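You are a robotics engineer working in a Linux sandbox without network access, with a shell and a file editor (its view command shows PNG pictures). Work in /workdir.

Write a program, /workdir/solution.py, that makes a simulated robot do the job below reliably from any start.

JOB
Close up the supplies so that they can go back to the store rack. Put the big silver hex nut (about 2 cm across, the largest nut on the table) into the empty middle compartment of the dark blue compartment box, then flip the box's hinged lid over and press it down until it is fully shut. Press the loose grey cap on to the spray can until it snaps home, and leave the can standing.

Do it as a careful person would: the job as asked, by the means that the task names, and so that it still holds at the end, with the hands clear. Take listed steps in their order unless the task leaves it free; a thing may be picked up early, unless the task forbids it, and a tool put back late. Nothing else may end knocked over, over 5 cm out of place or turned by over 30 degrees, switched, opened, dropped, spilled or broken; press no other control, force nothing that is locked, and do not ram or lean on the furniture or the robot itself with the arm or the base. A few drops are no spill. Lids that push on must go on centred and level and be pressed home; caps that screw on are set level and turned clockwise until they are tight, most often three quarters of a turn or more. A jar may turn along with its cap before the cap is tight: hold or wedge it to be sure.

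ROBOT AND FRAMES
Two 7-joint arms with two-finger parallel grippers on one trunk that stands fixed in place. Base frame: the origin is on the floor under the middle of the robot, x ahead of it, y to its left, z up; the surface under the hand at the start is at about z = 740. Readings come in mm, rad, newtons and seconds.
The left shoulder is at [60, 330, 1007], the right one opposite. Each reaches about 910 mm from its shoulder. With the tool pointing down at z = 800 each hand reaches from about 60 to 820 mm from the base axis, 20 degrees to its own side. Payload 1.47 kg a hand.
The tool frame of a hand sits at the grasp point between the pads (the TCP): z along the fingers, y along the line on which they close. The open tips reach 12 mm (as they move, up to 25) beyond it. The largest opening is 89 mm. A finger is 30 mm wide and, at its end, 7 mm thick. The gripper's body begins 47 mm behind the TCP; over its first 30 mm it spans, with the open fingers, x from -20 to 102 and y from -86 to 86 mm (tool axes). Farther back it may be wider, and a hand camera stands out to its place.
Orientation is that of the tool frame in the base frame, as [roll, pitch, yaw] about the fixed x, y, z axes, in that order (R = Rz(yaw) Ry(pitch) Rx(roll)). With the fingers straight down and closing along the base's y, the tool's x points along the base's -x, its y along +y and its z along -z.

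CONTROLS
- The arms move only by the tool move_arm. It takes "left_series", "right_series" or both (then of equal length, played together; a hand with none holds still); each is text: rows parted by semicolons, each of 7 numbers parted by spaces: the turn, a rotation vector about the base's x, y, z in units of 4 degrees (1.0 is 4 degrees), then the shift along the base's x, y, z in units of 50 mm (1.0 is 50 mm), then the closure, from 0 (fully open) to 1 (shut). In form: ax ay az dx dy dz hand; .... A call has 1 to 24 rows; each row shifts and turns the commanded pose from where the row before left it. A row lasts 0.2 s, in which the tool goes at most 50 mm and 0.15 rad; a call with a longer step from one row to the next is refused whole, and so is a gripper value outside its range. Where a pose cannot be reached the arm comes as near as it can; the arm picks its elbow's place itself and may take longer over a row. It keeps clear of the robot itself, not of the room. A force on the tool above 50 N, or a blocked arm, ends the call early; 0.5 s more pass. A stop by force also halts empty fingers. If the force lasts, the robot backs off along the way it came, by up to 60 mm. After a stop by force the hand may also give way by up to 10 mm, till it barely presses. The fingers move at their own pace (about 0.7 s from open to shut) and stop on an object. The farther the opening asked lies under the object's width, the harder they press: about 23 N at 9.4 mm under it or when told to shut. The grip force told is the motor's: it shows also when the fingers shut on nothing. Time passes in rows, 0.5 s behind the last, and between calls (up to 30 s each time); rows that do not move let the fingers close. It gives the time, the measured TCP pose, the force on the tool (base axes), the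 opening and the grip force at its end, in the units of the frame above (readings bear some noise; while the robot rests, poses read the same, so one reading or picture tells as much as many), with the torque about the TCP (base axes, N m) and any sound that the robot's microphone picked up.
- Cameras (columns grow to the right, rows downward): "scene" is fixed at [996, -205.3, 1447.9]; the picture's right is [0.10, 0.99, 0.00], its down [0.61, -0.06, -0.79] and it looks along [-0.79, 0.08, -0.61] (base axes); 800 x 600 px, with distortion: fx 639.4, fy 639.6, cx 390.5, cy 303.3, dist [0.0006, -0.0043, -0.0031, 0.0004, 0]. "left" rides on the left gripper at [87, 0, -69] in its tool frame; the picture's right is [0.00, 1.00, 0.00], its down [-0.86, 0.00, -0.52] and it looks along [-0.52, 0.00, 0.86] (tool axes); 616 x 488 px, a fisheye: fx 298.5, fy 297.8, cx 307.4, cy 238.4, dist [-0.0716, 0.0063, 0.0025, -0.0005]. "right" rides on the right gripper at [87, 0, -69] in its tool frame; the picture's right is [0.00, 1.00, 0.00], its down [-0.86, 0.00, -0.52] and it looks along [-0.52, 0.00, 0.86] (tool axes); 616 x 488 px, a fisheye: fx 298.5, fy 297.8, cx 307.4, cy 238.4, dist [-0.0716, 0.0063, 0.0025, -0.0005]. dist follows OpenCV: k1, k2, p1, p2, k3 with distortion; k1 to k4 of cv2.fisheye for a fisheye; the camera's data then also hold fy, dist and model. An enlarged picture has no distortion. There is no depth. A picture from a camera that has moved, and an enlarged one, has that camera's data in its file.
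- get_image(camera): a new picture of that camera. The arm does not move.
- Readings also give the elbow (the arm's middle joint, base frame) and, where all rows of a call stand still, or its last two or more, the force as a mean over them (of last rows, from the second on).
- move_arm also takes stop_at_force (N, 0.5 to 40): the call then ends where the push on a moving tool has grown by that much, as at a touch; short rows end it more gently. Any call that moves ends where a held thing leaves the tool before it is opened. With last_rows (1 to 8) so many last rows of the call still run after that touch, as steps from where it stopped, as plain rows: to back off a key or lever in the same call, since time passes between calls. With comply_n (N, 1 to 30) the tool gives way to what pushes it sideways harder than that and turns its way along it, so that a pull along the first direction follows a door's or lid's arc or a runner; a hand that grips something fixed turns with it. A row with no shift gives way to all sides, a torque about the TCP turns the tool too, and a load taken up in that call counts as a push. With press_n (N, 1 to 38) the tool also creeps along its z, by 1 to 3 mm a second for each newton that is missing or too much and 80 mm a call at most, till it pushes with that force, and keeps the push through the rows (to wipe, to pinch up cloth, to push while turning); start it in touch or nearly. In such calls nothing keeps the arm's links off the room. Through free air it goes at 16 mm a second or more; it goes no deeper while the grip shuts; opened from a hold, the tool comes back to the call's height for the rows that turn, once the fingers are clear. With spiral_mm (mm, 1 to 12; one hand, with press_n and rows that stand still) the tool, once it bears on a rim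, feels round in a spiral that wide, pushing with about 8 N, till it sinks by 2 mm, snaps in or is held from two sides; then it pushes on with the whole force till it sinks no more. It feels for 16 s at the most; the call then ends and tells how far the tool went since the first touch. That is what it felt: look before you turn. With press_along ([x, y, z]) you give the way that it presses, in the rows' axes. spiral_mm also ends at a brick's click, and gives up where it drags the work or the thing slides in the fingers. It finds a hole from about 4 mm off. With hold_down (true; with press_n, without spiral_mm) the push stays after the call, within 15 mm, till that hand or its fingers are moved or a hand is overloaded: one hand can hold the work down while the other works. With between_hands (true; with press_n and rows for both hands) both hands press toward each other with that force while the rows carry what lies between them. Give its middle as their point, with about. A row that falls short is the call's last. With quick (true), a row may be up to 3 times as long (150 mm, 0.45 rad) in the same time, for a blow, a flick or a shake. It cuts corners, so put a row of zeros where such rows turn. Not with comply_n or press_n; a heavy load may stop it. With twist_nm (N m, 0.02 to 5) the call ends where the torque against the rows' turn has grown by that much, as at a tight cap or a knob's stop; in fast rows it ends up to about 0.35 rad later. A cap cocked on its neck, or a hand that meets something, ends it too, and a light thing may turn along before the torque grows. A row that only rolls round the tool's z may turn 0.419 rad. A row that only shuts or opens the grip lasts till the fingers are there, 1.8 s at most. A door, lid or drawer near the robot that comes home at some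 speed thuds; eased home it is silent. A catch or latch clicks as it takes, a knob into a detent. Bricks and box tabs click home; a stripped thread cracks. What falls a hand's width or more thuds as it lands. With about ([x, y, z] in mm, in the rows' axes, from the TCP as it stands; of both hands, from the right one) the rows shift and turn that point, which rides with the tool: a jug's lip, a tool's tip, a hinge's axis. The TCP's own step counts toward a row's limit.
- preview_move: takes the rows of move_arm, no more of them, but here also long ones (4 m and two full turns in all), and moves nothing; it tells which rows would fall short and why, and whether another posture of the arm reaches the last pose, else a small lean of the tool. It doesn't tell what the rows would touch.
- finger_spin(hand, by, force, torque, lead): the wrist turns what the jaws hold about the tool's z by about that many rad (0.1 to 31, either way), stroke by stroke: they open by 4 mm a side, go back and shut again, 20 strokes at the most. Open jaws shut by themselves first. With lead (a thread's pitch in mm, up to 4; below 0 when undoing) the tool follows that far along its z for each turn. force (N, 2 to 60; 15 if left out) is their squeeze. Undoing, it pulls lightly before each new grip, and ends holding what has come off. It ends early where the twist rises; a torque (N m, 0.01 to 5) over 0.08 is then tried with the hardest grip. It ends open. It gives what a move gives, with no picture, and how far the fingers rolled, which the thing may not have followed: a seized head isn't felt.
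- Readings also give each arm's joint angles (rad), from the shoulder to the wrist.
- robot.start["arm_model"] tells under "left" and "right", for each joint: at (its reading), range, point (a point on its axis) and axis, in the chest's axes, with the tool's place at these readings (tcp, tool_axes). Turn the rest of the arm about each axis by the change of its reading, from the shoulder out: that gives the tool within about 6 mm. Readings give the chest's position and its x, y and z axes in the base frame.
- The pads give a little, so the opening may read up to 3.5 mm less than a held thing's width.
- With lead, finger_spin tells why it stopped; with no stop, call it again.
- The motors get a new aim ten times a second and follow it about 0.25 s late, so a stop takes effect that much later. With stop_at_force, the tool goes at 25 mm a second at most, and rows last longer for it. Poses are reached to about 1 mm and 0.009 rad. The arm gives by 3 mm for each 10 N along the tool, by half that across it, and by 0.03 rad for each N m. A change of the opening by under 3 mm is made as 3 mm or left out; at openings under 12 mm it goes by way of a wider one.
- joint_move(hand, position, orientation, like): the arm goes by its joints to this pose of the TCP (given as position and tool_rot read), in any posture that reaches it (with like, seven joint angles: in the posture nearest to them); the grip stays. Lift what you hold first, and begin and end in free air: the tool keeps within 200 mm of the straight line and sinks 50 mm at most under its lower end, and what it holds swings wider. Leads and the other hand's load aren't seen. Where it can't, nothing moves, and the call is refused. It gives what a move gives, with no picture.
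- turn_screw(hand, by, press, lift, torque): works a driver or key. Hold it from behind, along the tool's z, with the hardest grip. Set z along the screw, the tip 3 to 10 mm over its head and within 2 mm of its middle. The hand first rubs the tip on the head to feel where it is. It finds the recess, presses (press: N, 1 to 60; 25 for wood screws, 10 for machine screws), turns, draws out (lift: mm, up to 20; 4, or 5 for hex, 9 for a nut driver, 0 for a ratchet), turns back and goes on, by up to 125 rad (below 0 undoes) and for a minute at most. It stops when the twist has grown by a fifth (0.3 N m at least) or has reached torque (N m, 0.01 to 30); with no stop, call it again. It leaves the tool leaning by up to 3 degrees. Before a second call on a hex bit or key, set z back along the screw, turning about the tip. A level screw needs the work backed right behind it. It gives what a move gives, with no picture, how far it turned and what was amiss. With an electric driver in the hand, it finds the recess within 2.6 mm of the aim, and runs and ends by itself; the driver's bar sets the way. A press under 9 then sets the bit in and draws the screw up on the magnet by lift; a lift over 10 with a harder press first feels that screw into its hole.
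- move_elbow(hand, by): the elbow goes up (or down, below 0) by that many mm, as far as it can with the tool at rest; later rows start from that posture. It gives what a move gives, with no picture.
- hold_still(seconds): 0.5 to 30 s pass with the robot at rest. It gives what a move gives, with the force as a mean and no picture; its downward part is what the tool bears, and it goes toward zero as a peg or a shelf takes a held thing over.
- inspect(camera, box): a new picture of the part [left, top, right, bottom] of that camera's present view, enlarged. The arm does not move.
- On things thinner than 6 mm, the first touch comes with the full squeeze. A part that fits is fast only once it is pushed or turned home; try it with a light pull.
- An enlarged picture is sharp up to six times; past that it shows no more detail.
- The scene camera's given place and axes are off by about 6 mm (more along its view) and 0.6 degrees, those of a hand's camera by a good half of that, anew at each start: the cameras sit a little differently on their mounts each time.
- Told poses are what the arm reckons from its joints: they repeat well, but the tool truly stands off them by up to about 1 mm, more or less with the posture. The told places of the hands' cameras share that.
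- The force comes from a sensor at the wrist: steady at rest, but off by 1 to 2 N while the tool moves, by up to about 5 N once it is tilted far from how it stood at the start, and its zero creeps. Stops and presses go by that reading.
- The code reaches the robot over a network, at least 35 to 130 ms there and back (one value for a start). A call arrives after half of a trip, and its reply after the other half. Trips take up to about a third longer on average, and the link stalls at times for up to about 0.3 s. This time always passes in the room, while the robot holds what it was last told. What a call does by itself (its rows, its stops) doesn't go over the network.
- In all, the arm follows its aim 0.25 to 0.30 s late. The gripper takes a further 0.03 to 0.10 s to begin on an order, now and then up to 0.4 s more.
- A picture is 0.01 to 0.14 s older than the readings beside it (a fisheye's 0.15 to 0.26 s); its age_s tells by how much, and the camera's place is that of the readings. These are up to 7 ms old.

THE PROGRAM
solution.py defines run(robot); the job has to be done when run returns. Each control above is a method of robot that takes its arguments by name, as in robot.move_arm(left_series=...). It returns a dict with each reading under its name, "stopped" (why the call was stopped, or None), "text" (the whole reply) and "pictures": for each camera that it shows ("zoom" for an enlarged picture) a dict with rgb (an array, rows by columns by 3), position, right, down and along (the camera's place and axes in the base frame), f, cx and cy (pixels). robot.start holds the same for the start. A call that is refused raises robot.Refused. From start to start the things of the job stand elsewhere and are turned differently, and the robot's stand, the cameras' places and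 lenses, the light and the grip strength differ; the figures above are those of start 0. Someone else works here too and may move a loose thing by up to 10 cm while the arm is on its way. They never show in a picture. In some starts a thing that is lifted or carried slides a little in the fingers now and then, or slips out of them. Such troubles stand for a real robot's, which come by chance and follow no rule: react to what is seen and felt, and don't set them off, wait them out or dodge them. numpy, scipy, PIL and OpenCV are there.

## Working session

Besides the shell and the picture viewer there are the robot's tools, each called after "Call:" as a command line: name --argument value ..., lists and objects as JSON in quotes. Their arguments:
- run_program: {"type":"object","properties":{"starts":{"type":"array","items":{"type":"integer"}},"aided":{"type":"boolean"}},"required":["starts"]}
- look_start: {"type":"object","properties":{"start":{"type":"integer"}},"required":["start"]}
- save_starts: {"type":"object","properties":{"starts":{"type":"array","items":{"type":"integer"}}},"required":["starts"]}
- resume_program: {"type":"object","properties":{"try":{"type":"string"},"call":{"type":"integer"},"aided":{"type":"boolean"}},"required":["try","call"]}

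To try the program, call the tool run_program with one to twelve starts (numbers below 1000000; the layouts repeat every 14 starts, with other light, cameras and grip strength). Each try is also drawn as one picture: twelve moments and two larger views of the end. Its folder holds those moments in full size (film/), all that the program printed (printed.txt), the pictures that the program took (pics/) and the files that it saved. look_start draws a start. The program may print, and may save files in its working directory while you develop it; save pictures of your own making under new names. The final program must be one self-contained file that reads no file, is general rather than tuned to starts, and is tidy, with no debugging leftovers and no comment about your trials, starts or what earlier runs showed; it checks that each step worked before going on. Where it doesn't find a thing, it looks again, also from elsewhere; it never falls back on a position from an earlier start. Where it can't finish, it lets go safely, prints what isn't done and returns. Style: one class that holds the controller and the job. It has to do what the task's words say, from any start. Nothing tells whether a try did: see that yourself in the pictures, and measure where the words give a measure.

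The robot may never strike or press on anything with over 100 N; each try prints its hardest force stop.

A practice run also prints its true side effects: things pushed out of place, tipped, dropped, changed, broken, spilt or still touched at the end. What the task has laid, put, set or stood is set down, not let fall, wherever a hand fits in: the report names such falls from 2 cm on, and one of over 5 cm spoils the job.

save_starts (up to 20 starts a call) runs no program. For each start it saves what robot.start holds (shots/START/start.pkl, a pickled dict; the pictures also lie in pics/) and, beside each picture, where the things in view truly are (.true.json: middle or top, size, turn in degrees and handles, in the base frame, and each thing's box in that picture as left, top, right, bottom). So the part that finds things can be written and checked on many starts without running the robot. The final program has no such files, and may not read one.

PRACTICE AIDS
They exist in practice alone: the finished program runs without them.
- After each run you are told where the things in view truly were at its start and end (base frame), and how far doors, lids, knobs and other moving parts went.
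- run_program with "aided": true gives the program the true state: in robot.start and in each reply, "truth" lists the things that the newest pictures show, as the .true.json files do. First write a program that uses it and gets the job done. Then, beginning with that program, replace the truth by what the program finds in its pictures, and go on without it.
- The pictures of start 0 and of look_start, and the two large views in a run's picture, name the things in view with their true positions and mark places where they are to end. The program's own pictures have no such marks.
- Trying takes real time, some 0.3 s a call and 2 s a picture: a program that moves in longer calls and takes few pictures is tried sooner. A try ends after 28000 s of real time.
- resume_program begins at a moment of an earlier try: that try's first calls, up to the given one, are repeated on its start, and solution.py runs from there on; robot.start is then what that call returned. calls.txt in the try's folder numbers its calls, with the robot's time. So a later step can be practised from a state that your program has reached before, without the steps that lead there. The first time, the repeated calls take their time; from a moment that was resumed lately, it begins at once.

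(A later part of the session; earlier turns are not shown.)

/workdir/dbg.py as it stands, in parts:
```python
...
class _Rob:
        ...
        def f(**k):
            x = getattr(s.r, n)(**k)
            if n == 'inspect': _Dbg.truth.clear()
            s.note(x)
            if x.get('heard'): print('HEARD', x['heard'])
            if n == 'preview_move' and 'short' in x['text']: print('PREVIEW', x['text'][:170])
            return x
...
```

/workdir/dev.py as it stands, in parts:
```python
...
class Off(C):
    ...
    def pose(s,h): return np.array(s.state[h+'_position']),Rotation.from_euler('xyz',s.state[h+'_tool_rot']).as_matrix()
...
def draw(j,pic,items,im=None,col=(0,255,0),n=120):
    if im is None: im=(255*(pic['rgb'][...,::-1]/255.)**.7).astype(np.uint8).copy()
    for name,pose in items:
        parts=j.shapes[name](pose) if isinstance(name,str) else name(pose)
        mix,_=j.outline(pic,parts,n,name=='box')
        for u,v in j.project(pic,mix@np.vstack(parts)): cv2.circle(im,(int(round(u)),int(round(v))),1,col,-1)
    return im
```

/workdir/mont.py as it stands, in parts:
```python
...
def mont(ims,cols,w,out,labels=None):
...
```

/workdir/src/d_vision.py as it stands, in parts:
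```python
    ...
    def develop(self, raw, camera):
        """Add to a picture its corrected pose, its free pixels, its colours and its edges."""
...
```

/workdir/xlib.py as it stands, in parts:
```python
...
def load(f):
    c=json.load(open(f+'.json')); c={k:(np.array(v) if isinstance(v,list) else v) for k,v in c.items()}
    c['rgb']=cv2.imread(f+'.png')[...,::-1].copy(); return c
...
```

```bash
cd /workdir; cat src/d_vision.py src/e_find.py
```

```text
    # ---------------------------------------------------------------- pictures

    @staticmethod
    def project(pic, points):
        """Pixels of points; those that the lens cannot see land far outside the picture."""
        d = np.asarray(points, float) - pic["position"]
        x, y, z = d @ pic["right"], d @ pic["down"], d @ pic["along"]
        k = pic.get("dist")
        r = np.hypot(x, y) + 1e-9
        if pic.get("model") == "fisheye":
            t = np.arctan2(r, z)
            scale = t * np.polyval([*k[::-1], 1], t * t) / r
            u, v, seen = x * scale, y * scale, t < 1.3
        else:
            seen = r < (4 if k is None else 1.5) * z
            u, v = x / np.maximum(z, 1), y / np.maximum(z, 1)
            if k is not None:
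                q = u * u + v * v
                gain = 1 + q * (k[0] + q * (k[1] + q * k[4]))
                u, v = (u * gain + 2 * k[2] * u * v + k[3] * (q + 2 * u * u),
                        v * gain + 2 * k[3] * u * v + k[2] * (q + 2 * v * v))
        pixels = np.stack([pic["cx"] + pic["f"] * u, pic["cy"] + pic.get("fy", pic["f"]) * v], -1)
        return np.where(seen[..., None], pixels, -1e4)

    @staticmethod
    def sample(image, pixels):
        grid = pixels.astype(np.float32).reshape(-1, pixels.shape[-2], 2)
        values = cv2.remap(image, grid, None, cv2.INTER_LINEAR)
        return values.reshape(pixels.shape[:-1] + image.shape[2:])

    @staticmethod
    def scale_at(pic, point):
        """Pixels for each mm at a point."""
        d = point - pic["position"]
        return pic["f"] / (np.linalg.norm(d) if pic.get("model") == "fisheye"
                           else max(d @ pic["along"], 1))

    def cover(self, pic, parts, margin=0):
        """Mask of the pixels that convex parts cover, grown (or shrunk) by a margin."""
        mask = np.zeros(pic["rgb"].shape[:2], np.uint8)
        for part in parts:
            pixels = self.project(pic, part)
            pixels = pixels[pixels[:, 0] > -1e4].round().astype(np.int32)
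            if len(pixels) > 2:
                cv2.fillConvexPoly(mask, cv2.convexHull(pixels), 1)
        kernel = np.ones((2 * abs(margin) + 1,) * 2, np.uint8)
        return (cv2.dilate if margin > 0 else cv2.erode)(mask, kernel) > 0

    def look(self, camera):
        return self.develop(self.robot.get_image(camera=camera)["pictures"][camera], camera)

    def zoom(self, camera, points):
        """An enlarged picture of some points, or None if they are out of the camera's view."""
        view = dict(self.first_view[camera])
        if camera in HANDS:
            (then, axes_then), (now, axes_now) = view["tool"], self.pose(camera)
            turn = axes_now @ axes_then.T
            view.update({key: turn @ view[key] for key in ("right", "down", "along")},
                        position=now + turn @ (view["position"] - then), tool=(now, axes_now))
            view.update(self.remount(view, self.mount[camera]))
        pixels = self.project(view, points)
        size = np.array(view["rgb"].shape[1::-1])
        if np.all((pixels > 0) & (pixels < size), axis=1).mean() < 0.4:
            return None
        pixels = pixels[pixels[:, 0] > -1e4]
        middle = (pixels.min(0) + pixels.max(0)) / 2
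        half = np.maximum(np.ptp(pixels, axis=0) / 2, size[1] / 12)
        box = np.clip([middle - half, middle + half], 0, size).round().astype(int).ravel().tolist()
        try:
            return self.develop(self.robot.inspect(camera=camera, box=box)["pictures"]["zoom"], camera)
        except self.robot.Refused:
            return None

    def develop(self, raw, camera):
        """Add to a picture its corrected pose, its free pixels, its colours and its edges."""
        pic = dict(raw, camera=camera)
        for key in ("position", "right", "down", "along"):
            pic[key] = np.array(raw[key], float)
        rgb = np.asarray(raw["rgb"], np.float32)
        free = np.zeros(rgb.shape[:2], bool)
        free[3:-3, 3:-3] = True
        if pic.get("model") == "fisheye":
            rows, cols = np.indices(free.shape)
            free &= np.hypot(cols - pic["cx"], rows - pic["cy"]) < free.shape[1] / 2 - 8
        if camera in HANDS:
            place, axes = pic["tool"] = self.pose(camera)
            pic.update(self.remount(pic, self.mount[camera]))
            blocks = [self.lattice(*np.linspace(low, high, 6).T) @ axes.T + place
                      for low, high in self.hand_blocks(self.gap(camera))[:-2]]
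            free &= ~self.cover(pic, blocks, 4)
        pic["free"] = free.astype(np.float32)
        red, green, blue = np.moveaxis(np.log(cv2.GaussianBlur(rgb, (0, 0), 0.7) + 10), -1, 0)
        if camera not in self.table_tint:
            spots = self.project(pic, self.lattice(range(320, 560, 10), range(-500, 400, 10), [TABLE]))
            spots = spots[self.sample(pic["free"], spots) > 0.5]
            light = self.sample(green, spots)
            self.table_tint[camera] = np.median(self.sample(blue - red, spots)[light >= np.median(light)])
        pic["light"] = (red + green + blue) / 3
        pic["level"] = np.median(pic["light"])
        pic["cool"] = blue - red - self.table_tint[camera]
        pic["green"] = green - (red + blue) / 2
        pic["tones"] = np.dstack([pic["light"], 2.5 * cv2.GaussianBlur(pic["cool"], (0, 0), 0.7)])
        gx, gy = (cv2.Sobel(pic["tones"], cv2.CV_32F, *d) / 8 for d in ((1, 0), (0, 1)))
        power = (gx * gx + gy * gy).sum(-1)
        pic["grain"] = max(float(np.sqrt(np.median(power[free]))), 0.004) if free.any() else 1.0
        weight = pic["free"] / (power + (2.5 * pic["grain"]) ** 2)
        pic["edges"] = np.dstack([(gx * gx - gy * gy).sum(-1) * weight, 2 * (gx * gy).sum(-1) * weight])
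        return pic

    @staticmethod
    def remount(pic, mount):
        """A hand camera's pose after a shift and a turn (six values in the tool frame)."""
        axes = pic["tool"][1]
        turn = Rotation.from_rotvec(axes @ mount[3:]).as_matrix()
        moved = {key: turn @ pic[key] for key in ("right", "down", "along")}
        return dict(moved, position=pic["position"] + axes @ mount[:3])

    # ----------------------------------------------------------- outline fitting

    def outline(self, pic, parts, count, merge=False):
        """Matrices that turn a shape's corners into points on its outline and their tangents.

        With merge, only the outline of all parts together is kept.
        """
        corners = np.vstack(parts)
        sight = corners.mean(0) - pic["position"]
        across = np.cross(pic["down"], sight)
        frame = np.array([across, np.cross(sight, across), sight])
        flat = (corners - pic["position"]) @ (frame.T / np.linalg.norm(frame, axis=1))
        flat = (1000 * flat[:, :2] / np.maximum(flat[:, 2:], 1)).astype(np.float32)
        firsts = np.cumsum([0] + [len(part) for part in parts])
        hulls = [a + cv2.convexHull(flat[a:b], returnPoints=False).ravel()
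                 for a, b in zip(firsts, firsts[1:])]
        starts, ends = np.concatenate(hulls), np.concatenate([np.roll(h, -1) for h in hulls])
        run = np.r_[0, np.cumsum(np.linalg.norm(flat[ends] - flat[starts], axis=1))]
        at = np.interp((np.arange(count) + 0.5) / count * run[-1], run, np.arange(len(run)))
        side, share = at.astype(int), at[:, None] % 1
        first, second = (np.arange(len(corners)) == e[side, None] for e in (starts, ends))
        mix, tangent = first * (1 - share) + second * share, 1.0 * second - first
        if merge:
            outer = [all(cv2.pointPolygonTest(flat[h], (float(u), float(v)), True) < 0.01 for h in hulls)
                     for u, v in mix @ flat]
            mix, tangent = mix[outer], tangent[outer]
        return mix, tangent

    def normals(self, pic, points, tangents):
        """Outward normals, in the picture, of an outline."""
        step = tangents / (np.linalg.norm(tangents, axis=-1, keepdims=True) + 1e-9)
        d = self.project(pic, points + 0.1 * step) - self.project(pic, points)
        return d[..., ::-1] * [1, -1] / (np.linalg.norm(d, axis=-1, keepdims=True) + 1e-12)

    def match(self, pic, name, pose, shifts=np.zeros((1, 3)), count=80):
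        """How well a thing's outline agrees with the picture (up to 1), for each shift."""
        parts = self.shapes[name](pose)
        mix, tangent = self.outline(pic, parts, count, merge=name == "box")
        points = mix @ np.vstack(parts)
        normal = self.normals(pic, points, tangent @ np.vstack(parts))
        pixels = self.project(pic, points + shifts[:, None])
        free = self.sample(pic["free"], pixels)
        step = normal * max(2.0, 4 * self.scale_at(pic, points.mean(0)))
        if name == "box":
            inner, outer = (np.clip(self.sample(pic["cool"], pixels + s) / 0.12 - 2, 0, 1)
                            for s in (-step, step))
            votes = (inner - outer) * free
        else:
            nx, ny = normal.T
            votes = (self.sample(pic["edges"], pixels) * np.c_[nx * nx - ny * ny, 2 * nx * ny]).sum(-1)
        if name == "cap":
            inner = pixels - step
            votes *= ((np.abs(self.sample(pic["cool"], inner) - 0.2) < 0.16)
                      & (self.sample(pic["light"], inner) > pic["level"] - 1.0))
        return votes.sum(1) / np.maximum(free.sum(1), 0.7 * len(points))

    def find_edges(self, pic, pixels, normal, reach):
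        """Offsets along the normals to the clearest edges within reach, and their weights."""
        steps = np.arange(-int(reach) - 2, int(reach) + 3)
        line = pixels[:, None] + steps[:, None] * normal[:, None]
        along = (normal[:, ::-1] * [1, -1])[:, None]
        profile = np.mean([self.sample(pic["tones"], line + s * along) for s in (-2, -1, 0, 1, 2)], 0)
        slope = np.linalg.norm(profile[:, 2:] - profile[:, :-2], axis=-1) / 2
        before, here, after = slope[:, :-2], slope[:, 1:-1], slope[:, 2:]
        peaks = here * (here >= before) * (here >= after) * (self.sample(pic["free"], line)[:, 2:-2] > 0.9)
        clear = peaks / (peaks + 4 * pic["grain"])
        best = np.arange(len(pixels)), np.argmax(clear * np.exp(-0.4 * (steps[2:-2] / reach) ** 2), 1)
        fine = (after[best] - before[best]) / (2 * (2 * here[best] - before[best] - after[best]) + 1e-9)
        return steps[2:-2][best[1]] + np.clip(fine, -0.5, 0.5), clear[best] * (peaks[best] > pic["grain"])

    def fit(self, pic, shape, guess, spread, reaches, merge=False):
        """Pull a shape's outline on to the edges. Values with a spread of 0 stay as guessed."""
        guess, spread = np.array(guess, float), np.array(spread, float)
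        change = np.zeros(len(guess))
        for reach in reaches:
            parts = shape(guess + change * spread)
            corners = np.vstack(parts)
            reach = max(2.0, reach * self.scale_at(pic, corners.mean(0)))
            mix, tangent = self.outline(pic, parts, 240, merge)
            pixels = self.project(pic, mix @ corners)
            normal = self.normals(pic, mix @ corners, tangent @ corners)
            offset, weight = self.find_edges(pic, pixels, normal, reach)

            def misfit(values):
                moved = self.project(pic, mix @ np.vstack(shape(guess + values * spread))) - pixels
                return np.r_[weight * ((moved * normal).sum(1) - offset) * 5 / reach, 0.5 * values]
            change = least_squares(misfit, change, loss="cauchy", max_nfev=12).x
        return guess + change * spread

    # ------------------------------------------------------------ finding things

    def likeness(self, pic, name, places):
        """For a grid of places on the table: how much each looks like the thing."""
        step = places[1, 0, 0] - places[0, 0, 0]
        if name == "box":
            pixels = self.project(pic, places + UP * BOX_HEIGHT / 2)
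            tinted = (self.sample(pic["cool"], pixels) > 0.3) | (self.sample(pic["green"], pixels) > 0.15)
            tinted = tinted * self.sample(pic["free"], pixels)
            cells = self.lattice(*[np.arange(-40, 41) * step] * 2, [0]).reshape(81, 81, 3)
            scores = []
            for yaw in np.radians(range(0, 180, 12)):
                out = (np.abs(cells @ self.turn(yaw))[..., :2] - [BOX_LENGTH / 2, BOX_WIDTH / 2]).max(-1)
                inside, around = out < 0, (out > 8) & (out < 30)
                scores.append(cv2.filter2D(tinted, -1, inside / inside.sum() - 0.5 * around / around.sum()))
            return np.max(scores, 0)
        if name == "nut":
            pixels = self.project(pic, places + UP * NUT_HEIGHT / 2)
            busy = cv2.morphologyEx(pic["light"], cv2.MORPH_GRADIENT, np.ones((3, 3)))
            busy = self.sample(np.tanh(busy / 0.5) * pic["free"], pixels)
            grey = np.exp(-(self.sample(pic["cool"], pixels) - 0.08) ** 2 / 0.08)
            light = self.sample(pic["light"], pixels)

            def around(values, *radii):
                ring = self.rings([(r / step, 0) for r in radii], 12)[:, :2].round().astype(int)
                return np.array([np.roll(values, tuple(shift), (0, 1)) for shift in ring])
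            hole = np.tanh(2 * (np.sort(around(light, 6), 0)[1] - light)) * busy * grey
            return (ndimage.uniform_filter(busy * grey, 5) - around(busy, 21, 30).mean(0)
                    + 0.4 * ndimage.maximum_filter(hole, 3))
        scores = np.zeros(places.shape[:2])
        for i, j in itertools.product(range(0, len(places), 20), range(0, places.shape[1], 20)):
            tile = places[i:i + 20, j:j + 20]
            middle = tile.mean((0, 1))
            if self.sample(pic["free"], self.project(pic, tile + UP * 40)).any():
                found = self.match(pic, name, self.resting(name, middle), (tile - middle).reshape(-1, 3), 48)
                scores[i:i + 20, j:j + 20] = found.reshape(tile.shape[:2])
        return scores

    @staticmethod
    def resting(name, place):
        """The pose of a thing that stands at a place as it usually does."""
        rest = {"box": [0, LID_UPRIGHT], "nut": [TABLE, 0], "can": [],
                "cap": [TABLE + CAP_HEIGHT / 2, 0, 0]}
        return np.r_[place[:2], rest[name]]

    def candidates(self, name, pics, count):
        """The likeliest places of a thing by all pictures together, each with its best cameras."""
        xs, ys = np.arange(*AREA[:2], 3), np.arange(*AREA[2:], 3)
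        places = self.lattice(xs, ys, [TABLE]).reshape(len(xs), len(ys), 3)
        maps = np.array([self.likeness(pic, name, places) for pic in pics])
        spread = ndimage.maximum_filter(maps, (1, 7, 7))
        total = maps.max(0) + spread.mean(0)
        peaks = np.argwhere(total == ndimage.maximum_filter(total, 27 if name == "box" else 15))
        peaks = peaks[np.argsort(-total[tuple(peaks.T)])[:count]]
        return [(self.resting(name, places[i, j]),
                 [pics[k]["camera"] for k in np.argsort(-spread[:, i, j])]) for i, j in peaks]

    def locate(self, pic, name, guess, radius):
        """The pose of a thing near a guess, and how well it agrees with the picture."""
        poses = [np.array(guess, float)]
        if name == "nut":
            poses = [np.r_[guess[:3], yaw] for yaw in np.radians(range(0, 60, 15))]
        elif name == "box" and radius > 20:
            poses = [np.r_[guess[:2], yaw, guess[3]] for yaw in np.radians(range(0, 360, 6))]
        step, spread, reaches = {"box": (4, [20, 20, 0.3, 0.1], (8, 4, 2, 1)),
                                 "nut": (0.6, [5, 5, 0, 0.3], (1.2, 0.7, 0.4)),
                                 "can": (1, [5, 5], (2, 1, 0.6)),
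                                 "cap": (1, [5, 5, 0, 0, 0], (3, 1.5, 0.8))}[name]
        offsets = np.arange(-radius, radius + step / 2, step)
        shifts = self.lattice(offsets, offsets, [0])
        scale = self.scale_at(pic, np.vstack(self.shapes[name](guess)).mean(0))
        soft = dict(pic, edges=cv2.GaussianBlur(pic["edges"], (0, 0), max(0.5, 0.4 * step * scale)))
        scores = np.array([self.match(soft, name, pose, shifts) for pose in poses])
        fits = []
        for k in np.argsort(-scores.max(1))[:2]:
            pose = np.r_[poses[k][:2] + shifts[scores[k].argmax(), :2], poses[k][2:]]
            pose = self.fit(pic, self.shapes[name], pose, spread, reaches, merge=name == "box")
            fits.append((pose, self.match(pic, name, pose, count=200)[0]))
        return max(fits, key=lambda found: found[1])

    def examine(self, camera, name, guess, radius):
        """Enlarge the place where a thing should be. If it is there, note and return its pose."""
        corners = np.vstack(self.shapes[name](guess))
        margin = self.rings([(radius + 6, 0)], 8)
        pic = self.zoom(camera, (corners + margin[:, None]).reshape(-1, 3))
        if pic is None:
            return None
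        pose, score = self.locate(pic, name, guess, radius)
        if score < ENOUGH[name]:
            return None
        self.known[name] = pose
        return pose

    def find(self, *names):
        """Find things anywhere on the table, from other viewpoints if need be."""
        missing = list(names)
        for viewpoint in (None,) + VIEWPOINTS:
            if viewpoint:
                self.stand_by(HANDS, viewpoint)
            pics = [self.look(camera) for camera in ("scene",) + HANDS]
            missing = [name for name in missing if not self.pick_out(name, pics)]
            if not missing:
                return
        raise RuntimeError("did not find the " + " or the ".join(missing))

    def pick_out(self, name, pics):
        """Examine the likeliest places of a thing until it shows at one of them."""
        found = self.candidates(name, pics, 6 if name == "nut" else 2)
        tries = [(guess, cameras[0]) for guess, cameras in found]
        tries += [(guess, cameras[1]) for guess, cameras in found[:2]]
        radius = 40 if name == "box" else 20
        return any(self.examine(camera, name, guess, radius) is not None for guess, camera in tries)

    def calibrate(self, hand):
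        """Find how a hand's camera sits on its mount, from the outline of the open fingers."""
        g, t = self.gap(hand) / 2, self.tip_reach(self.gap(hand))
        edges = np.array([[(8, g + 14.4, t - 34), (8, g + 14.2, t - 16)],
                          [(16, g + 7.3, t - 16), (16, g + 7.3, t - 6)],
                          [(10, g + 1, t), (-10, g + 1, t)],
                          [(-15, g + 0.6, t - 7), (-15, g + 0.6, t - 34)]])
        edges = np.concatenate([edges[:, ::-1], edges * [1, -1, 1]])
        points = np.vstack([np.linspace(a, b, 12) for a, b in edges])
        tangents = np.repeat(edges[:, 1] - edges[:, 0], 12, axis=0)
        # The fingers stay dark while the background changes, so the brightest of
        # several pictures shows them against a light ground.
        brightest = self.robot.start["pictures"][hand]["rgb"]
        for _ in range(4):
            self.go(hand, self.aim[hand] + [-25, 30 * SIDE[hand], 10, 0, 0, 0])
            self.mount[hand] = np.zeros(6)
            pic = self.look(hand)
            brightest = np.maximum(brightest, pic["rgb"])
            place, axes = pic["tool"]
            self.mount[hand], share = self.fit_mount(pic, brightest, points @ axes.T + place, tangents @ axes.T)
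            if share > 0.85:
                return

    def fit_mount(self, pic, rgb, points, tangents):
        """The mount that puts dark-to-light edges at the points, and the share of them that do."""
        grey = rgb.mean(-1).astype(np.float32)
        normal = self.normals(pic, points, tangents)
        shifts = self.lattice(np.arange(-11, 11, 0.8), np.arange(-9, 9, 0.8), np.arange(-14, 14, 0.8))
        pixels = self.project(pic, points - (shifts @ pic["tool"][1].T)[:, None])
        inner, outer = (self.sample(grey, pixels + s * normal) + 10 for s in (-2, 2))
        contrast = np.clip(np.log(outer / inner), -0.1, 0.5) * (inner < 80)
        mount = np.r_[shifts[contrast.mean(1).argmax()], 0, 0, 0]
        spread = np.array([4, 4, 4, 0.003, 0.003, 0.003])
        for _ in range(3):
            pixels = self.project(dict(pic, **self.remount(pic, mount)), points)
            profile = self.sample(grey, pixels[:, None] + np.linspace(-3, 3, 25)[:, None] * normal[:, None])
            dark, light = profile[:, :3].mean(1), profile[:, -3:].mean(1)
            offset = 3 - 6 * np.clip((profile.T - dark) / (light - dark + 1e-6), 0, 1).mean(0)
            clear = light > 2 * dark + 10

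            def misfit(values):
                moved = self.project(dict(pic, **self.remount(pic, values * spread)), points) - pixels
                return np.r_[3 * clear * ((moved * normal).sum(1) - offset), values]
            mount = least_squares(misfit, mount / spread, loss="soft_l1").x * spread
        return mount, np.mean(clear & (np.abs(offset) < 0.7))
```

```bash
cd /workdir; cat src/f_plan.py src/g_job.py; cat dbg.py build.sh
```

```text
    # ---------------------------------------------------------------- planning

    def obstacles(self, *names):
        """Points on the surfaces of known things."""
        points = [np.zeros((0, 3))]
        for name in set(names) & set(self.known):
            pose = self.known[name]
            if name == "box":
                a, b = BOX_LENGTH / 2, BOX_WIDTH / 2
                along, across, heights = np.arange(-a, a + 1, 4), np.arange(-b, b, 4), (14, BOX_HEIGHT)
                walls = [-a, 3 - a, -DIVIDER - 1, 1 - DIVIDER, DIVIDER - 1, DIVIDER + 1, a - 3, a]
                points += [self.on_box(pose, self.lattice(along, [-b, 3 - b, b - 3, b], heights)),
                           self.on_box(pose, self.lattice(walls, across, heights)),
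                           self.on_lid(pose, self.lattice(along, np.arange(0, LID_REACH + 1, 8), [0]))]
            elif name == "can":
                profile = [(CAN_RADIUS, z) for z in range(6, 150, 10)] + [(25, 158), (17, 167), (8, CAN_HEIGHT)]
                points.append(self.rings(profile, 32) + [*pose, TABLE])
            else:
                corners = self.cap_shape(pose)[0]
                points += [corners, np.linspace(corners[:48], corners[48:96], 6).reshape(-1, 3)]
        return np.vstack(points)

    def clearance(self, stance, gap, points):
        """The least distance between the hand and some points."""
        local = (points - stance[:3]) @ self.axes_of(stance)
        local = local[np.abs(local[:, :2]).max(1) < 130, None]
        blocks = self.hand_blocks(gap)
        out = np.maximum(blocks[:, 0] - local, local - blocks[:, 1])
        distance = np.linalg.norm(np.maximum(out, 0), axis=-1) + np.minimum(out.max(-1), 0)
        return distance.min(initial=100)

    def choose(self, hand, paths, gap, points, room, load=0):
        """Of some paths, the reachable one with the most room and the least lean and twist."""
        def effort(path):
            twist = path[0][3] - self.bearing(hand, path[0])
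            now = self.aim[hand][3] - self.bearing(hand, self.aim[hand])
            return 20 * np.linalg.norm(path[0][4:]) + 0.4 * abs(twist - now) + 6 * max(abs(twist) - 2.1, 0)

        ranked = []
        for index, path in enumerate(paths):
            free = min(self.clearance(stance, gap, points) for stance in path)
            if free > 1:
                ranked.append((effort(path) + 15 * max(1 - free / room, 0), index))
        for _, index in sorted(ranked)[:25]:
            if self.reachable(hand, self.route(hand, paths[index][0], load) + paths[index][1:]):
                return paths[index]
        raise RuntimeError("no way for the hand to get there")

    @staticmethod
    def leans(*angles):
        """Upright, and leaning by each angle in eight directions."""
        ways = np.arange(8) * np.pi / 4
        return [np.zeros(2)] + [a * np.array([np.cos(w), np.sin(w)]) for a in angles for w in ways]

    def survey(self, hand, name, load=0):
        """Hold the hand's camera over a thing and measure it; search for it if it has gone."""
        height = {"box": 260, "nut": 200, "can": 245, "cap": 245}[name]
        for _ in range(3):
            if name not in self.known:
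                self.find(name)
            lens = np.r_[self.known[name][:2], TABLE + height + load - LENS[2]]
            if name == "nut" and self.apart("nut", "can") < 200:
                lens[2] += 45
            views = [[self.stance(hand, lens, self.aim[hand][3] + a, offset=LENS - [20, 0, 0])]
                     for a in np.radians(range(0, 360, 30))]
            view = self.choose(hand, views, OPEN, self.obstacles(), 1, load)[0]
            self.go(hand, *self.route(hand, view, load))
            for radius in (20, 60):
                if self.examine(hand, name, self.known[name], radius) is not None:
                    return self.known[name]
            del self.known[name]
        raise RuntimeError(f"could not make out the {name} from above")

    def apart(self, a, b):
        if a not in self.known or b not in self.known:
            return 0.0
        return np.linalg.norm(self.known[a][:2] - self.known[b][:2])

    def still_there(self, hand, name, tolerance):
        """Measure a thing again from where the hand is. Returns whether it has stayed."""
        before = self.known[name]
        now = self.examine(hand, name, before, 12)
        return now is not None and np.linalg.norm(now[:2] - before[:2]) < tolerance

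    def check_neighbours(self, hand, name, *others):
        """Make sure of the places of the other things before the hand goes down to one."""
        for other in others:
            cameras = (hand, "scene") if self.apart(name, other) < 250 else ("scene", hand)
            if other not in self.known or all(self.examine(camera, other, self.known[other], 20) is None
                                              for camera in cameras):
                self.pick_out(other, [self.look(camera) for camera in ("scene",) + HANDS])

    # ----------------------------------------------------------------- the nut

    def in_box_frame(self, place):
        box = self.known["box"]
        return (np.r_[place[:2] - box[:2], 0] @ self.turn(box[2]))[:2]

    def nut_is_home(self):
        return bool(np.all(np.abs(self.in_box_frame(self.known["nut"])) < [DIVIDER, BOX_WIDTH / 2]))

    def holds(self, hand, width):
        return self.opening[hand] == 0 and width - 5 < self.gap(hand) < width + 4

    def nut_grasp(self, hand, heading, lean):
        """The stance with the pads round the nut and their lowest corner just off the ground."""
        nut = self.known["nut"]
        stance = self.stance(hand, nut[:3], heading, lean, (0, 0, self.tip_reach(NUT_FLATS)))
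        return self.raised(stance, 1.2 + np.abs(self.axes_of(stance)[2, :2]) @ [14, NUT_GAP / 2 + 7])

    def pick_nut(self, hand):
        """Returns whether the hand holds the nut, lifted."""
        nut = self.known["nut"]
        self.check_neighbours(hand, "nut", "box", "can", "cap")
        grasps = [[self.nut_grasp(hand, nut[3] + k * np.pi / 3, lean)]
                  for k in range(6) for lean in self.leans(0.1, 0.2, 0.3)]
        grasp = self.choose(hand, grasps, NUT_GAP, self.obstacles("box", "can", "cap"), 8)[0]
        self.opening[hand] = NUT_GAP
        if not self.go(hand, *self.route(hand, self.raised(grasp, 32))):
            return False
        if not self.still_there(hand, "nut", 5) or abs(self.wrap(self.known["nut"][3] - nut[3], np.pi / 3)) > 0.2:
            return False
        grasp = self.nut_grasp(hand, grasp[3], grasp[4:])
        self.play(hand, [self.raised(grasp, 25), grasp], 5, stop_at_force=5)
        if self.aim[hand][2] > grasp[2] + 3:
            return False
        self.grip(hand, 0)
        if not self.holds(hand, NUT_FLATS):
            self.grip(hand, NUT_GAP)
            return False
        self.go(hand, self.raised(self.aim[hand], 40), step=15)
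        return self.holds(hand, NUT_FLATS)

    def lay_nut_in(self, hand):
        """Set the held nut down on the floor of the middle compartment."""
        box = self.survey(hand, "box")
        if not self.holds(hand, NUT_FLATS):
            return
        self.check_neighbours(hand, "box", "can")
        hinge = self.turn(box[2])[:2, 0]
        release = self.gap(hand) + 7
        tips = (0, 0, self.tip_reach(NUT_FLATS))
        places = [[self.stance(hand, self.on_box(box, [0, out, BOX_FLOOR + 2]), box[2] + a, -lean * hinge, tips)]
                  for out in (8, 12, 16) for lean in (0, 0.08, 0.16, 0.22) for a in np.radians(range(0, 360, 15))]
        place = self.choose(hand, places, release, self.obstacles("box", "can"), 7)[0]
        if not self.go(hand, *self.route(hand, self.raised(place, 155))) or not self.still_there(hand, "box", 3):
            return
        if not self.go(hand, self.raised(place, 35)):
            return
        self.touch_down(hand, place[2] - 5, step=4)
        if self.aim[hand][2] < place[2] + 9:
            self.play(hand, [self.raised(self.aim[hand], 0.7)])
            self.grip(hand, release)
            self.known["nut"] = np.r_[(place[:3] + self.axes_of(place) @ tips)[:2], TABLE + BOX_FLOOR, 0]

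    def stow_nut(self):
        hand = None
        for _ in range(8):
            if not (hand and self.holds(hand, NUT_FLATS)):
                hand = self.take_turn(self.known["nut"], self.known["box"])
                self.survey(hand, "nut")
                if self.nut_is_home():
                    return
                self.pick_nut(hand)
            if self.holds(hand, NUT_FLATS):
                self.lay_nut_in(hand)
            self.rise(hand, 180)
        raise RuntimeError("too many tries")

    # ----------------------------------------------------------------- the lid

    def lid_stroke(self, hand, box, along, side, lean):
        """Stances in which the shut fingers, from behind the lid, swing it nearly shut."""
        front = self.turn(box[2])[:, 1]
        heading = box[2] + side * np.pi / 2
        edge = 14 if side % 2 else 7
        angles = np.linspace(box[3] + 0.22, 0.14, 9)
        points = [self.on_lid(np.r_[box[:3], a], [along, 80, 3]) - edge * front for a in angles]
        path = [self.stance(hand, point, heading, lean, (0, 0, self.tip_reach(0))) for point in points]
        return [np.r_[stance[:3], path[0][3:]] for stance in path]

    def shut_lid(self):
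        for _ in range(5):
            hand = self.take_turn(self.known["box"])
            box = self.survey(hand, "box")
            self.check_neighbours(hand, "box", "can")
            strokes = [self.lid_stroke(hand, box, along, side, lean)
                       for along in (0, -45, 45) for side in range(4) for lean in self.leans(0.2)]
            stroke = self.choose(hand, strokes, 0, self.obstacles("can"), 20)
            self.opening[hand] = 0
            if not self.go(hand, *self.route(hand, self.raised(stroke[0], 60))):
                continue
            if not self.still_there(hand, "box", 6):
                continue
            self.go(hand, stroke[0], step=20)
            self.go(hand, *stroke[1:], step=12, stop_at_force=8)
            catch = self.on_box(box, [0, BOX_WIDTH / 2 - 16, HINGE_HEIGHT + 0.8])
            shut = self.stance(hand, catch, stroke[0][3], offset=(0, 0, self.tip_reach(0)))
            self.go(hand, self.raised(shut, 16), step=12)
            touched = self.touch_down(hand, shut[2] - 4, step=1.2)
            if touched:
                self.press(hand, 8)
            flush = touched and abs(self.pose(hand)[0][2] - shut[2]) < 2.5
            self.rise(hand, 200)
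            self.known["box"] = np.r_[box[:3], 0]
            if flush and self.still_there(hand, "box", 15) and abs(self.known["box"][3]) < 0.08:
                return
        raise RuntimeError("too many tries")

    # ----------------------------------------------------------------- the cap

    def pick_cap(self, hand):
        self.check_neighbours(hand, "cap", "can", "box")
        hold = (0, 0, CAP_HOLD)
        grasps = [[self.stance(hand, self.known["cap"][:3], a, offset=hold)] for a in np.radians(range(0, 360, 10))]
        grasp = self.choose(hand, grasps, OPEN, self.obstacles("box", "can"), 25)[0]
        self.opening[hand] = OPEN
        if not self.go(hand, *self.route(hand, self.raised(grasp, 55))) or not self.still_there(hand, "cap", 6):
            return
        grasp = self.stance(hand, self.known["cap"][:3], grasp[3], offset=hold)
        if not self.go(hand, self.raised(grasp, 35), grasp, step=5, stop_at_force=5):
            return
        self.grip(hand, 0)
        if self.holds(hand, 2 * CAP_RADIUS):
            self.go(hand, self.raised(self.aim[hand], 40), step=15)
        else:
            self.grip(hand, OPEN)

    def cap_in_hand(self, hand):
        """The held cap's middle and its axis, both in the tool frame."""
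        place, axes = self.pose(hand)
        upright = self.cap_shape(np.zeros(5))[0] * [1, -1, -1]

        def shape(v):
            return [(Rotation.from_rotvec([0, v[3], 0]).apply(upright) + v[:3]) @ axes.T + place]
        pic = self.zoom(hand, np.vstack([shape([x, 0, CAP_HOLD + z, 0])[0] for x, z in ((8, 20), (-8, -5))]))
        v = self.fit(pic, shape, [0, 0, CAP_HOLD, 0], [3, 0.5, 6, 0.1], (8, 4, 2, 1, 0.6))
        print('inhand', v.round(3))
        return v[:3], Rotation.from_rotvec([0, v[3], 0]).apply(-UP)

    def seat_cap(self, hand):
        """Set the held cap on the can and press it. Returns whether it was left there."""
        can = self.survey(hand, "can", load=20)
        if not self.holds(hand, 2 * CAP_RADIUS):
            return False
        middle, axis = self.cap_in_hand(hand)
        heading = self.aim[hand][3]
        lean = np.cross(self.axes_of([0, 0, 0, heading, 0, 0]) @ axis, UP)[:2]
        seat = self.stance(hand, np.r_[can, TABLE + CAN_SEAT + CAP_HEIGHT / 2], heading, lean, middle)
        if not self.go(hand, self.raised(seat, 55), self.raised(seat, 45)):
            return False
        touched = self.touch_down(hand, seat[2] - 6, step=3)
        print('seat', self.aim[hand][2] - seat[2])
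        if not touched or self.aim[hand][2] > seat[2] + 6:
            return False
        self.sounds.clear()
        for force in (8, 14, 18):
            self.press(hand, force)
            if self.snapped() or self.aim[hand][2] < seat[2] - 5:
                break
        self.press(hand, 3)
        self.grip(hand, OPEN)
        return True

    def snapped(self):
        return self.sounds[-1:] == ["snap"]

    def cap_can(self):
        hand = None
        for _ in range(8):
            if not (hand and self.holds(hand, 2 * CAP_RADIUS)):
                hand = self.take_turn(self.known["cap"], self.known["can"])
                self.survey(hand, "cap")
                self.pick_cap(hand)
            seated = self.holds(hand, 2 * CAP_RADIUS) and self.seat_cap(hand)
            self.rise(hand, 265)
            if seated and self.snapped():
                return
            if seated:
                raise RuntimeError("no snap")
        raise RuntimeError("too many tries")

    # ----------------------------------------------------------------- the job

    def run(self):
        for hand in HANDS:
            self.calibrate(hand)
        self.find("box", "can", "cap", "nut")
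        for step in (self.stow_nut, self.shut_lid, self.cap_can):
            try:
                step()
            except RuntimeError as error:
                print("NOT DONE", step.__name__, error)
        self.stand_by(HANDS, PARKED)


def run(robot):
    CloseUpSupplies(robot).run()


# ---- development wrapper
import pickle as _pk, time as _tm, traceback as _tb
np.set_printoptions(precision=2, suppress=True, linewidth=200)
class _Dbg(CloseUpSupplies):
    log = []; truth = {}
    def t(self): return '%5.1f' % self.state['time']
    def develop(self, raw, camera):
        pic = super().develop(raw, camera); pic['n'] = len(self.log)
        self.log.append(dict(raw={k: v for k, v in raw.items() if k != 'rgb'}, camera=camera, mount=dict(self.mount), tint=dict(self.table_tint), known=dict(self.known),
                             state={k: v for k, v in self.state.items() if k not in ('pictures', 'truth', 'text')}, calls=[], truth=dict(self.truth), by=[f.name for f in _tb.extract_stack()[-8:]]))
        return pic
    def locate(self, pic, name, guess, radius):
        pose, score = super().locate(pic, name, guess, radius)
        self.log[pic['n']]['calls'].append((name, guess, radius, pose, score))
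        print(self.t(), 'LOC', pic['n'], pic['camera'], name, 'r', radius, pose, 'score %.2f' % score, 'TRUE', self.truth.get(name))
        return pose, score
    def fit_mount(self, *a):
        m, s = super().fit_mount(*a); print('MOUNT', m[:3], np.degrees(m[3:]), s); return m, s
    def play(self, hand, path, step=40, **o):
        r = super().play(hand, path, step, **o); s = self.state
        print(self.t(), hand[0], 'MOVE', path[-1], 'err', self.measured(hand)[:4] - path[-1][:4], o or '', 'F', s[hand + '_wrist_force'], 'gap', s[hand + '_finger_gap'], s[hand + '_finger_force'], 'STOP ' + str(r)[:110] if r else '')
        return r
    def choose(self, hand, paths, gap, points, *a, **k):
        p = super().choose(hand, paths, gap, points, *a, **k)
        if len(points): print('CHOSE', p[0], 'clear %.1f' % min(self.clearance(s, gap, points) for s in p))
        return p
class _Rob:
    def __init__(s, r): s.r = r; s.start = r.start; s.Refused = r.Refused; s.note(r.start)
    def note(s, x):
        for t in x.get('truth', []):
            n = {'nut': 'nut', 'lid': 'cap', 'spray can': 'can', 'parts organiser': 'box'}.get(t['name'])
            if n and 'centre' in t: _Dbg.truth[n] = (*t['centre'], round(float(np.radians(t['yaw'])), 2), t['tilt'])
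    def __getattr__(s, n):
        def f(**k):
            x = getattr(s.r, n)(**k)
            if n == 'inspect': _Dbg.truth.clear()
            s.note(x)
            if x.get('heard'): print('HEARD', x['heard'])
            if n == 'preview_move' and 'short' in x['text']: print('PREVIEW', x['text'][:170])
            return x
        return f
def run(robot):
    j = _Dbg(_Rob(robot))
    try: _main(j) if '_main' in globals() else j.run()
    finally:
        _pk.dump(j.log, open('log.pkl', 'wb')); print('cpu %.0f' % _tm.process_time()); print(' ' * 3000)
#!/bin/bash
# build.sh [extra files]: joins the parts into solution.py
cd /workdir; cat src/*.py "$@" > solution.py; python3 -m py_compile solution.py
```

```bash
cd /workdir; ls runs/009_start4/pics | head -120 | tr '\n' ' '; cat dev.py; cat mont.py
```

```text
000_left.json 000_left.png 000_right.json 000_right.png 000_scene.json 000_scene.png 002_left.json 002_left.png 004_right.json 004_right.png 006_right.json 006_right.png 007_scene.json 007_scene.png 008_left.json 008_left.png 009_right.json 009_right.png 010_zoom.json 010_zoom.png 011_zoom.json 011_zoom.png 012_zoom.json 012_zoom.png 013_zoom.json 013_zoom.png 020_zoom.json 020_zoom.png 021_zoom.json 021_zoom.png 022_zoom.json 022_zoom.png 023_zoom.json 023_zoom.png 029_zoom.json 029_zoom.png 036_zoom.json 036_zoom.png 037_zoom.json 037_zoom.png 042_zoom.json 042_zoom.png 051_zoom.json 051_zoom.png 054_zoom.json 054_zoom.png 055_zoom.json 055_zoom.png 059_zoom.json 059_zoom.png 069_zoom.json 069_zoom.png 074_zoom.json 074_zoom.png 075_zoom.json 075_zoom.png 076_zoom.json 076_zoom.png 079_zoom.json 079_zoom.png 087_zoom.json 087_zoom.png 088_zoom.json 088_zoom.png 096_zoom.json 096_zoom.png 097_zoom.json 097_zoom.png 106_zoom.json 106_zoom.png 107_zoom.json 107_zoom.png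 114_zoom.json 114_zoom.png 115_zoom.json 115_zoom.png 122_zoom.json 122_zoom.png 123_zoom.json 123_zoom.png 130_zoom.json 130_zoom.png 131_zoom.json 131_zoom.png 139_zoom.json 139_zoom.png 140_zoom.json 140_zoom.png 148_zoom.json 148_zoom.png 149_zoom.json 149_zoom.png import glob,pickle,json,numpy as np,cv2,time
from mont import mont
def source(): return ''.join(open(f).read() for f in sorted(glob.glob('/workdir/src/*.py')))
exec(source())
C=CloseUpSupplies
from scipy.spatial.transform import Rotation
class Off(C):
    def __init__(s,st):
        s.state=st; s.mount={h:np.zeros(6) for h in HANDS}; s.table_tint={}; s.known={}
        s.shapes={n:getattr(s,n+'_shape') for n in('box','nut','can','cap')}
    def pose(s,h): return np.array(s.state[h+'_position']),Rotation.from_euler('xyz',s.state[h+'_tool_rot']).as_matrix()
    def gap(s,h): return s.state[h+'_finger_gap']
def start(i): return pickle.load(open(f'/workdir/shots/{i}/start.pkl','rb'))
_T={}
def truth(i):
    i%=14
    if i in _T: return _T[i]
    T={}
    for k in range(i,80,14):
        for c in ['scene','left','right']:
            for x in json.load(open(f'/workdir/shots/{k}/pics/000_{c}.true.json'))['things']:
                if 'centre' not in x: continue
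                p=x['centre']
                if x['name']=='nut': T['nut']=np.array([p[0],p[1],740,np.radians(x['yaw'])])
                if x['name']=='spray can': T['can']=np.array(p[:2])
                if x['name']=='lid': T['cap']=np.array([p[0],p[1],765.5,0,0])
                if x['name']=='parts organiser': T['box']=np.array([p[0],p[1],np.radians(x['yaw']),np.radians(91.8)])
    _T[i]=T; return T
def draw(j,pic,items,im=None,col=(0,255,0),n=120):
    if im is None: im=(255*(pic['rgb'][...,::-1]/255.)**.7).astype(np.uint8).copy()
    for name,pose in items:
        parts=j.shapes[name](pose) if isinstance(name,str) else name(pose)
        mix,_=j.outline(pic,parts,n,name=='box')
        for u,v in j.project(pic,mix@np.vstack(parts)): cv2.circle(im,(int(round(u)),int(round(v))),1,col,-1)
    return im
import sys,cv2,numpy as np,os
def mont(ims,cols,w,out,labels=None):
    h=max(int(i.shape[0]*w/i.shape[1]) for i in ims)
    rows=(len(ims)+cols-1)//cols
    M=np.zeros((rows*h,cols*w,3),np.uint8)
    for k,i in enumerate(ims):
        if i.ndim==2: i=np.dstack([i]*3)
        i=cv2.resize(i,(w,int(i.shape[0]*w/i.shape[1])),interpolation=cv2.INTER_AREA if w<i.shape[1] else cv2.INTER_CUBIC)
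        if labels: cv2.putText(i,str(labels[k]),(4,14),0,.45,(0,255,0),1)
        M[k//cols*h:k//cols*h+i.shape[0],k%cols*w:k%cols*w+w]=i
    cv2.imwrite(out,M)
if __name__=='__main__':
    cols,w=int(sys.argv[1]),int(sys.argv[2])
    mont([cv2.imread(f) for f in sys.argv[3:]],cols,w,'/workdir/v/m.png',[f.replace('runs/','').replace('/pics','')[-28:-4] for f in sys.argv[3:]])
```

```bash
cd /workdir; P=runs/009_start4/pics; python3 mont.py 3 500 $P/074_zoom.png $P/079_zoom.png $P/087_zoom.png $P/088_zoom.png $P/096_zoom.png $P/123_zoom.png
```

```text
(no output)
```

View /workdir/v/m.png

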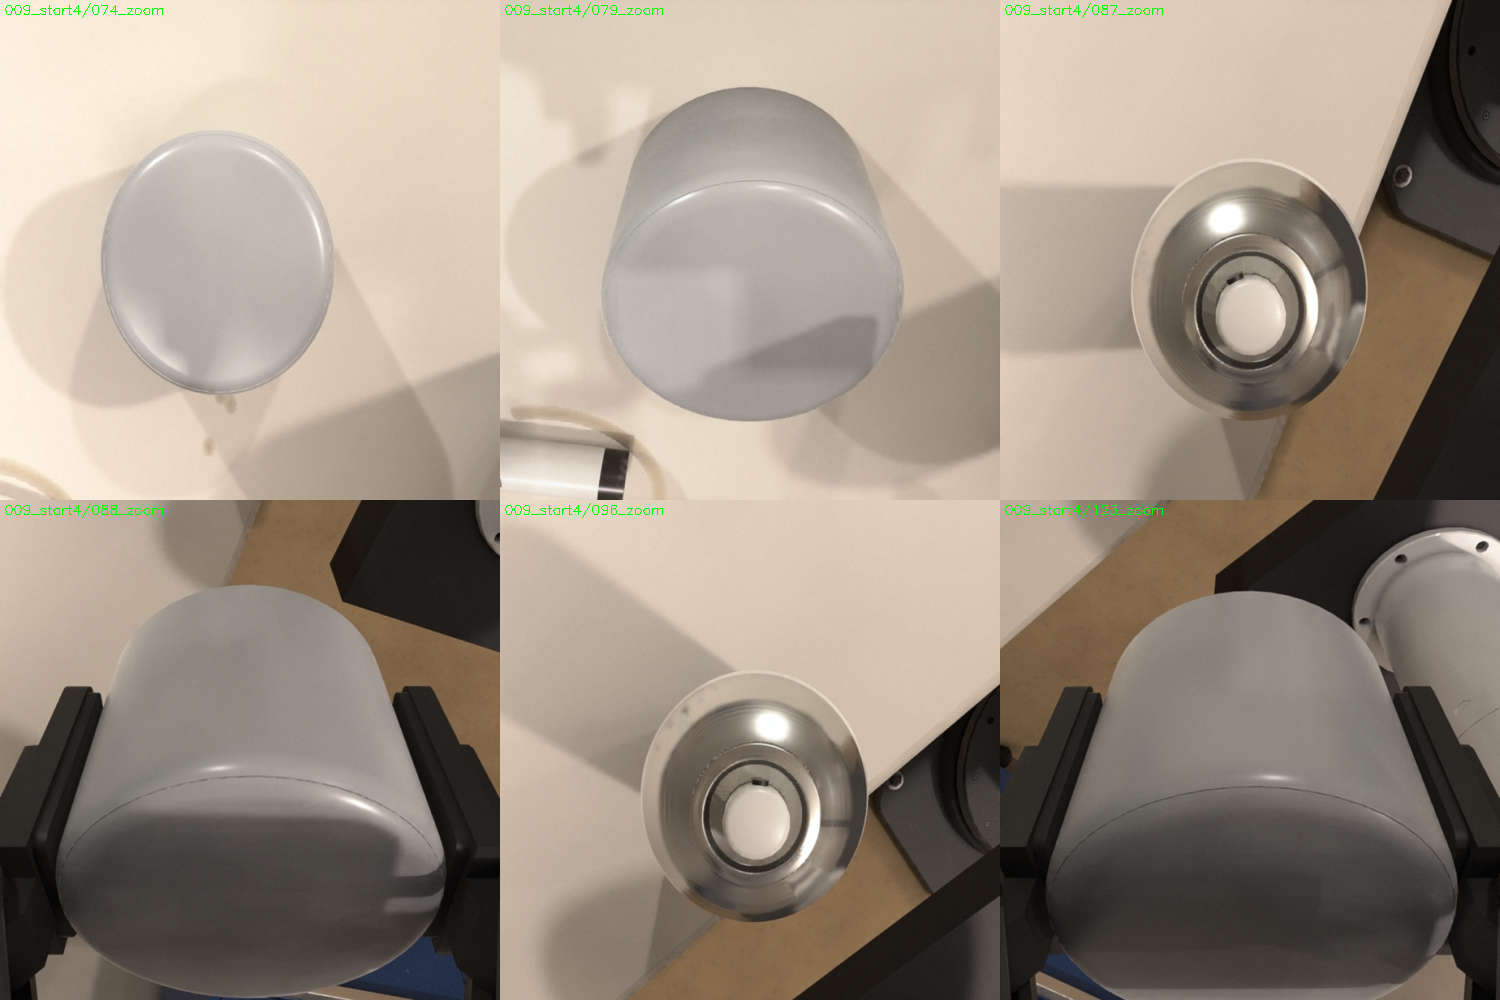

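```bash
cd /workdir; cat >> dev.py <<'EOF'
def replay(run):
    """list of (job, pic, entry) builders for a debug run"""
    run=glob.glob(f'/workdir/runs/{run}*')[0]
    log=pickle.load(open(run+'/log.pkl','rb'))
    files=sorted(glob.glob(run+'/pics/*.png'))
    files=[f for f in files]
    first={f.split('_')[-1][:-4]:f for f in files if '/000_' in f}
    rest=[f for f in files if '/000_' not in f]
    fs=[first[e['camera']] for e in log[:3]]+rest
    def get(n,mount=None):
        e=log[n]; j=Off(e['state']); j.mount=dict(e['mount']); j.table_tint=dict(e['tint']); j.known=dict(e['known'])
        j.held=e.get('held',{})
        if mount is not None: j.mount[e['camera']]=mount
        raw=dict(e['raw'],rgb=cv2.imread(fs[n])[...,::-1].copy())
        pic=j.develop(raw,e['camera']); pic['file']=fs[n]
        return j,pic,e
    return log,get
EOF
cat > t.py <<'EOF'
from dev import *
log,get=replay('009')
ims=[]
for n,items in((26,[('cap',[430,280,765.5,0,0])]),(29,[('cap',[430,280,765.5,0,0])]),(27,[('can',[291,325])]),(30,[('can',[291,325])]),(32,[('can',[291,325])]),(31,None)):
    j,pic,e=get(n)
    if items is None:
        place,axes=j.pose('left'); items=[('cap',np.r_[place+axes@[0,0,16],0,0])]
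    im=draw(j,pic,items,n=300)
    im[pic['free']<.5,2]=150
    ims.append(im)
mont(ims,3,560,'v/m.png')
EOF
python3 t.py
```

```text
(no output)
```

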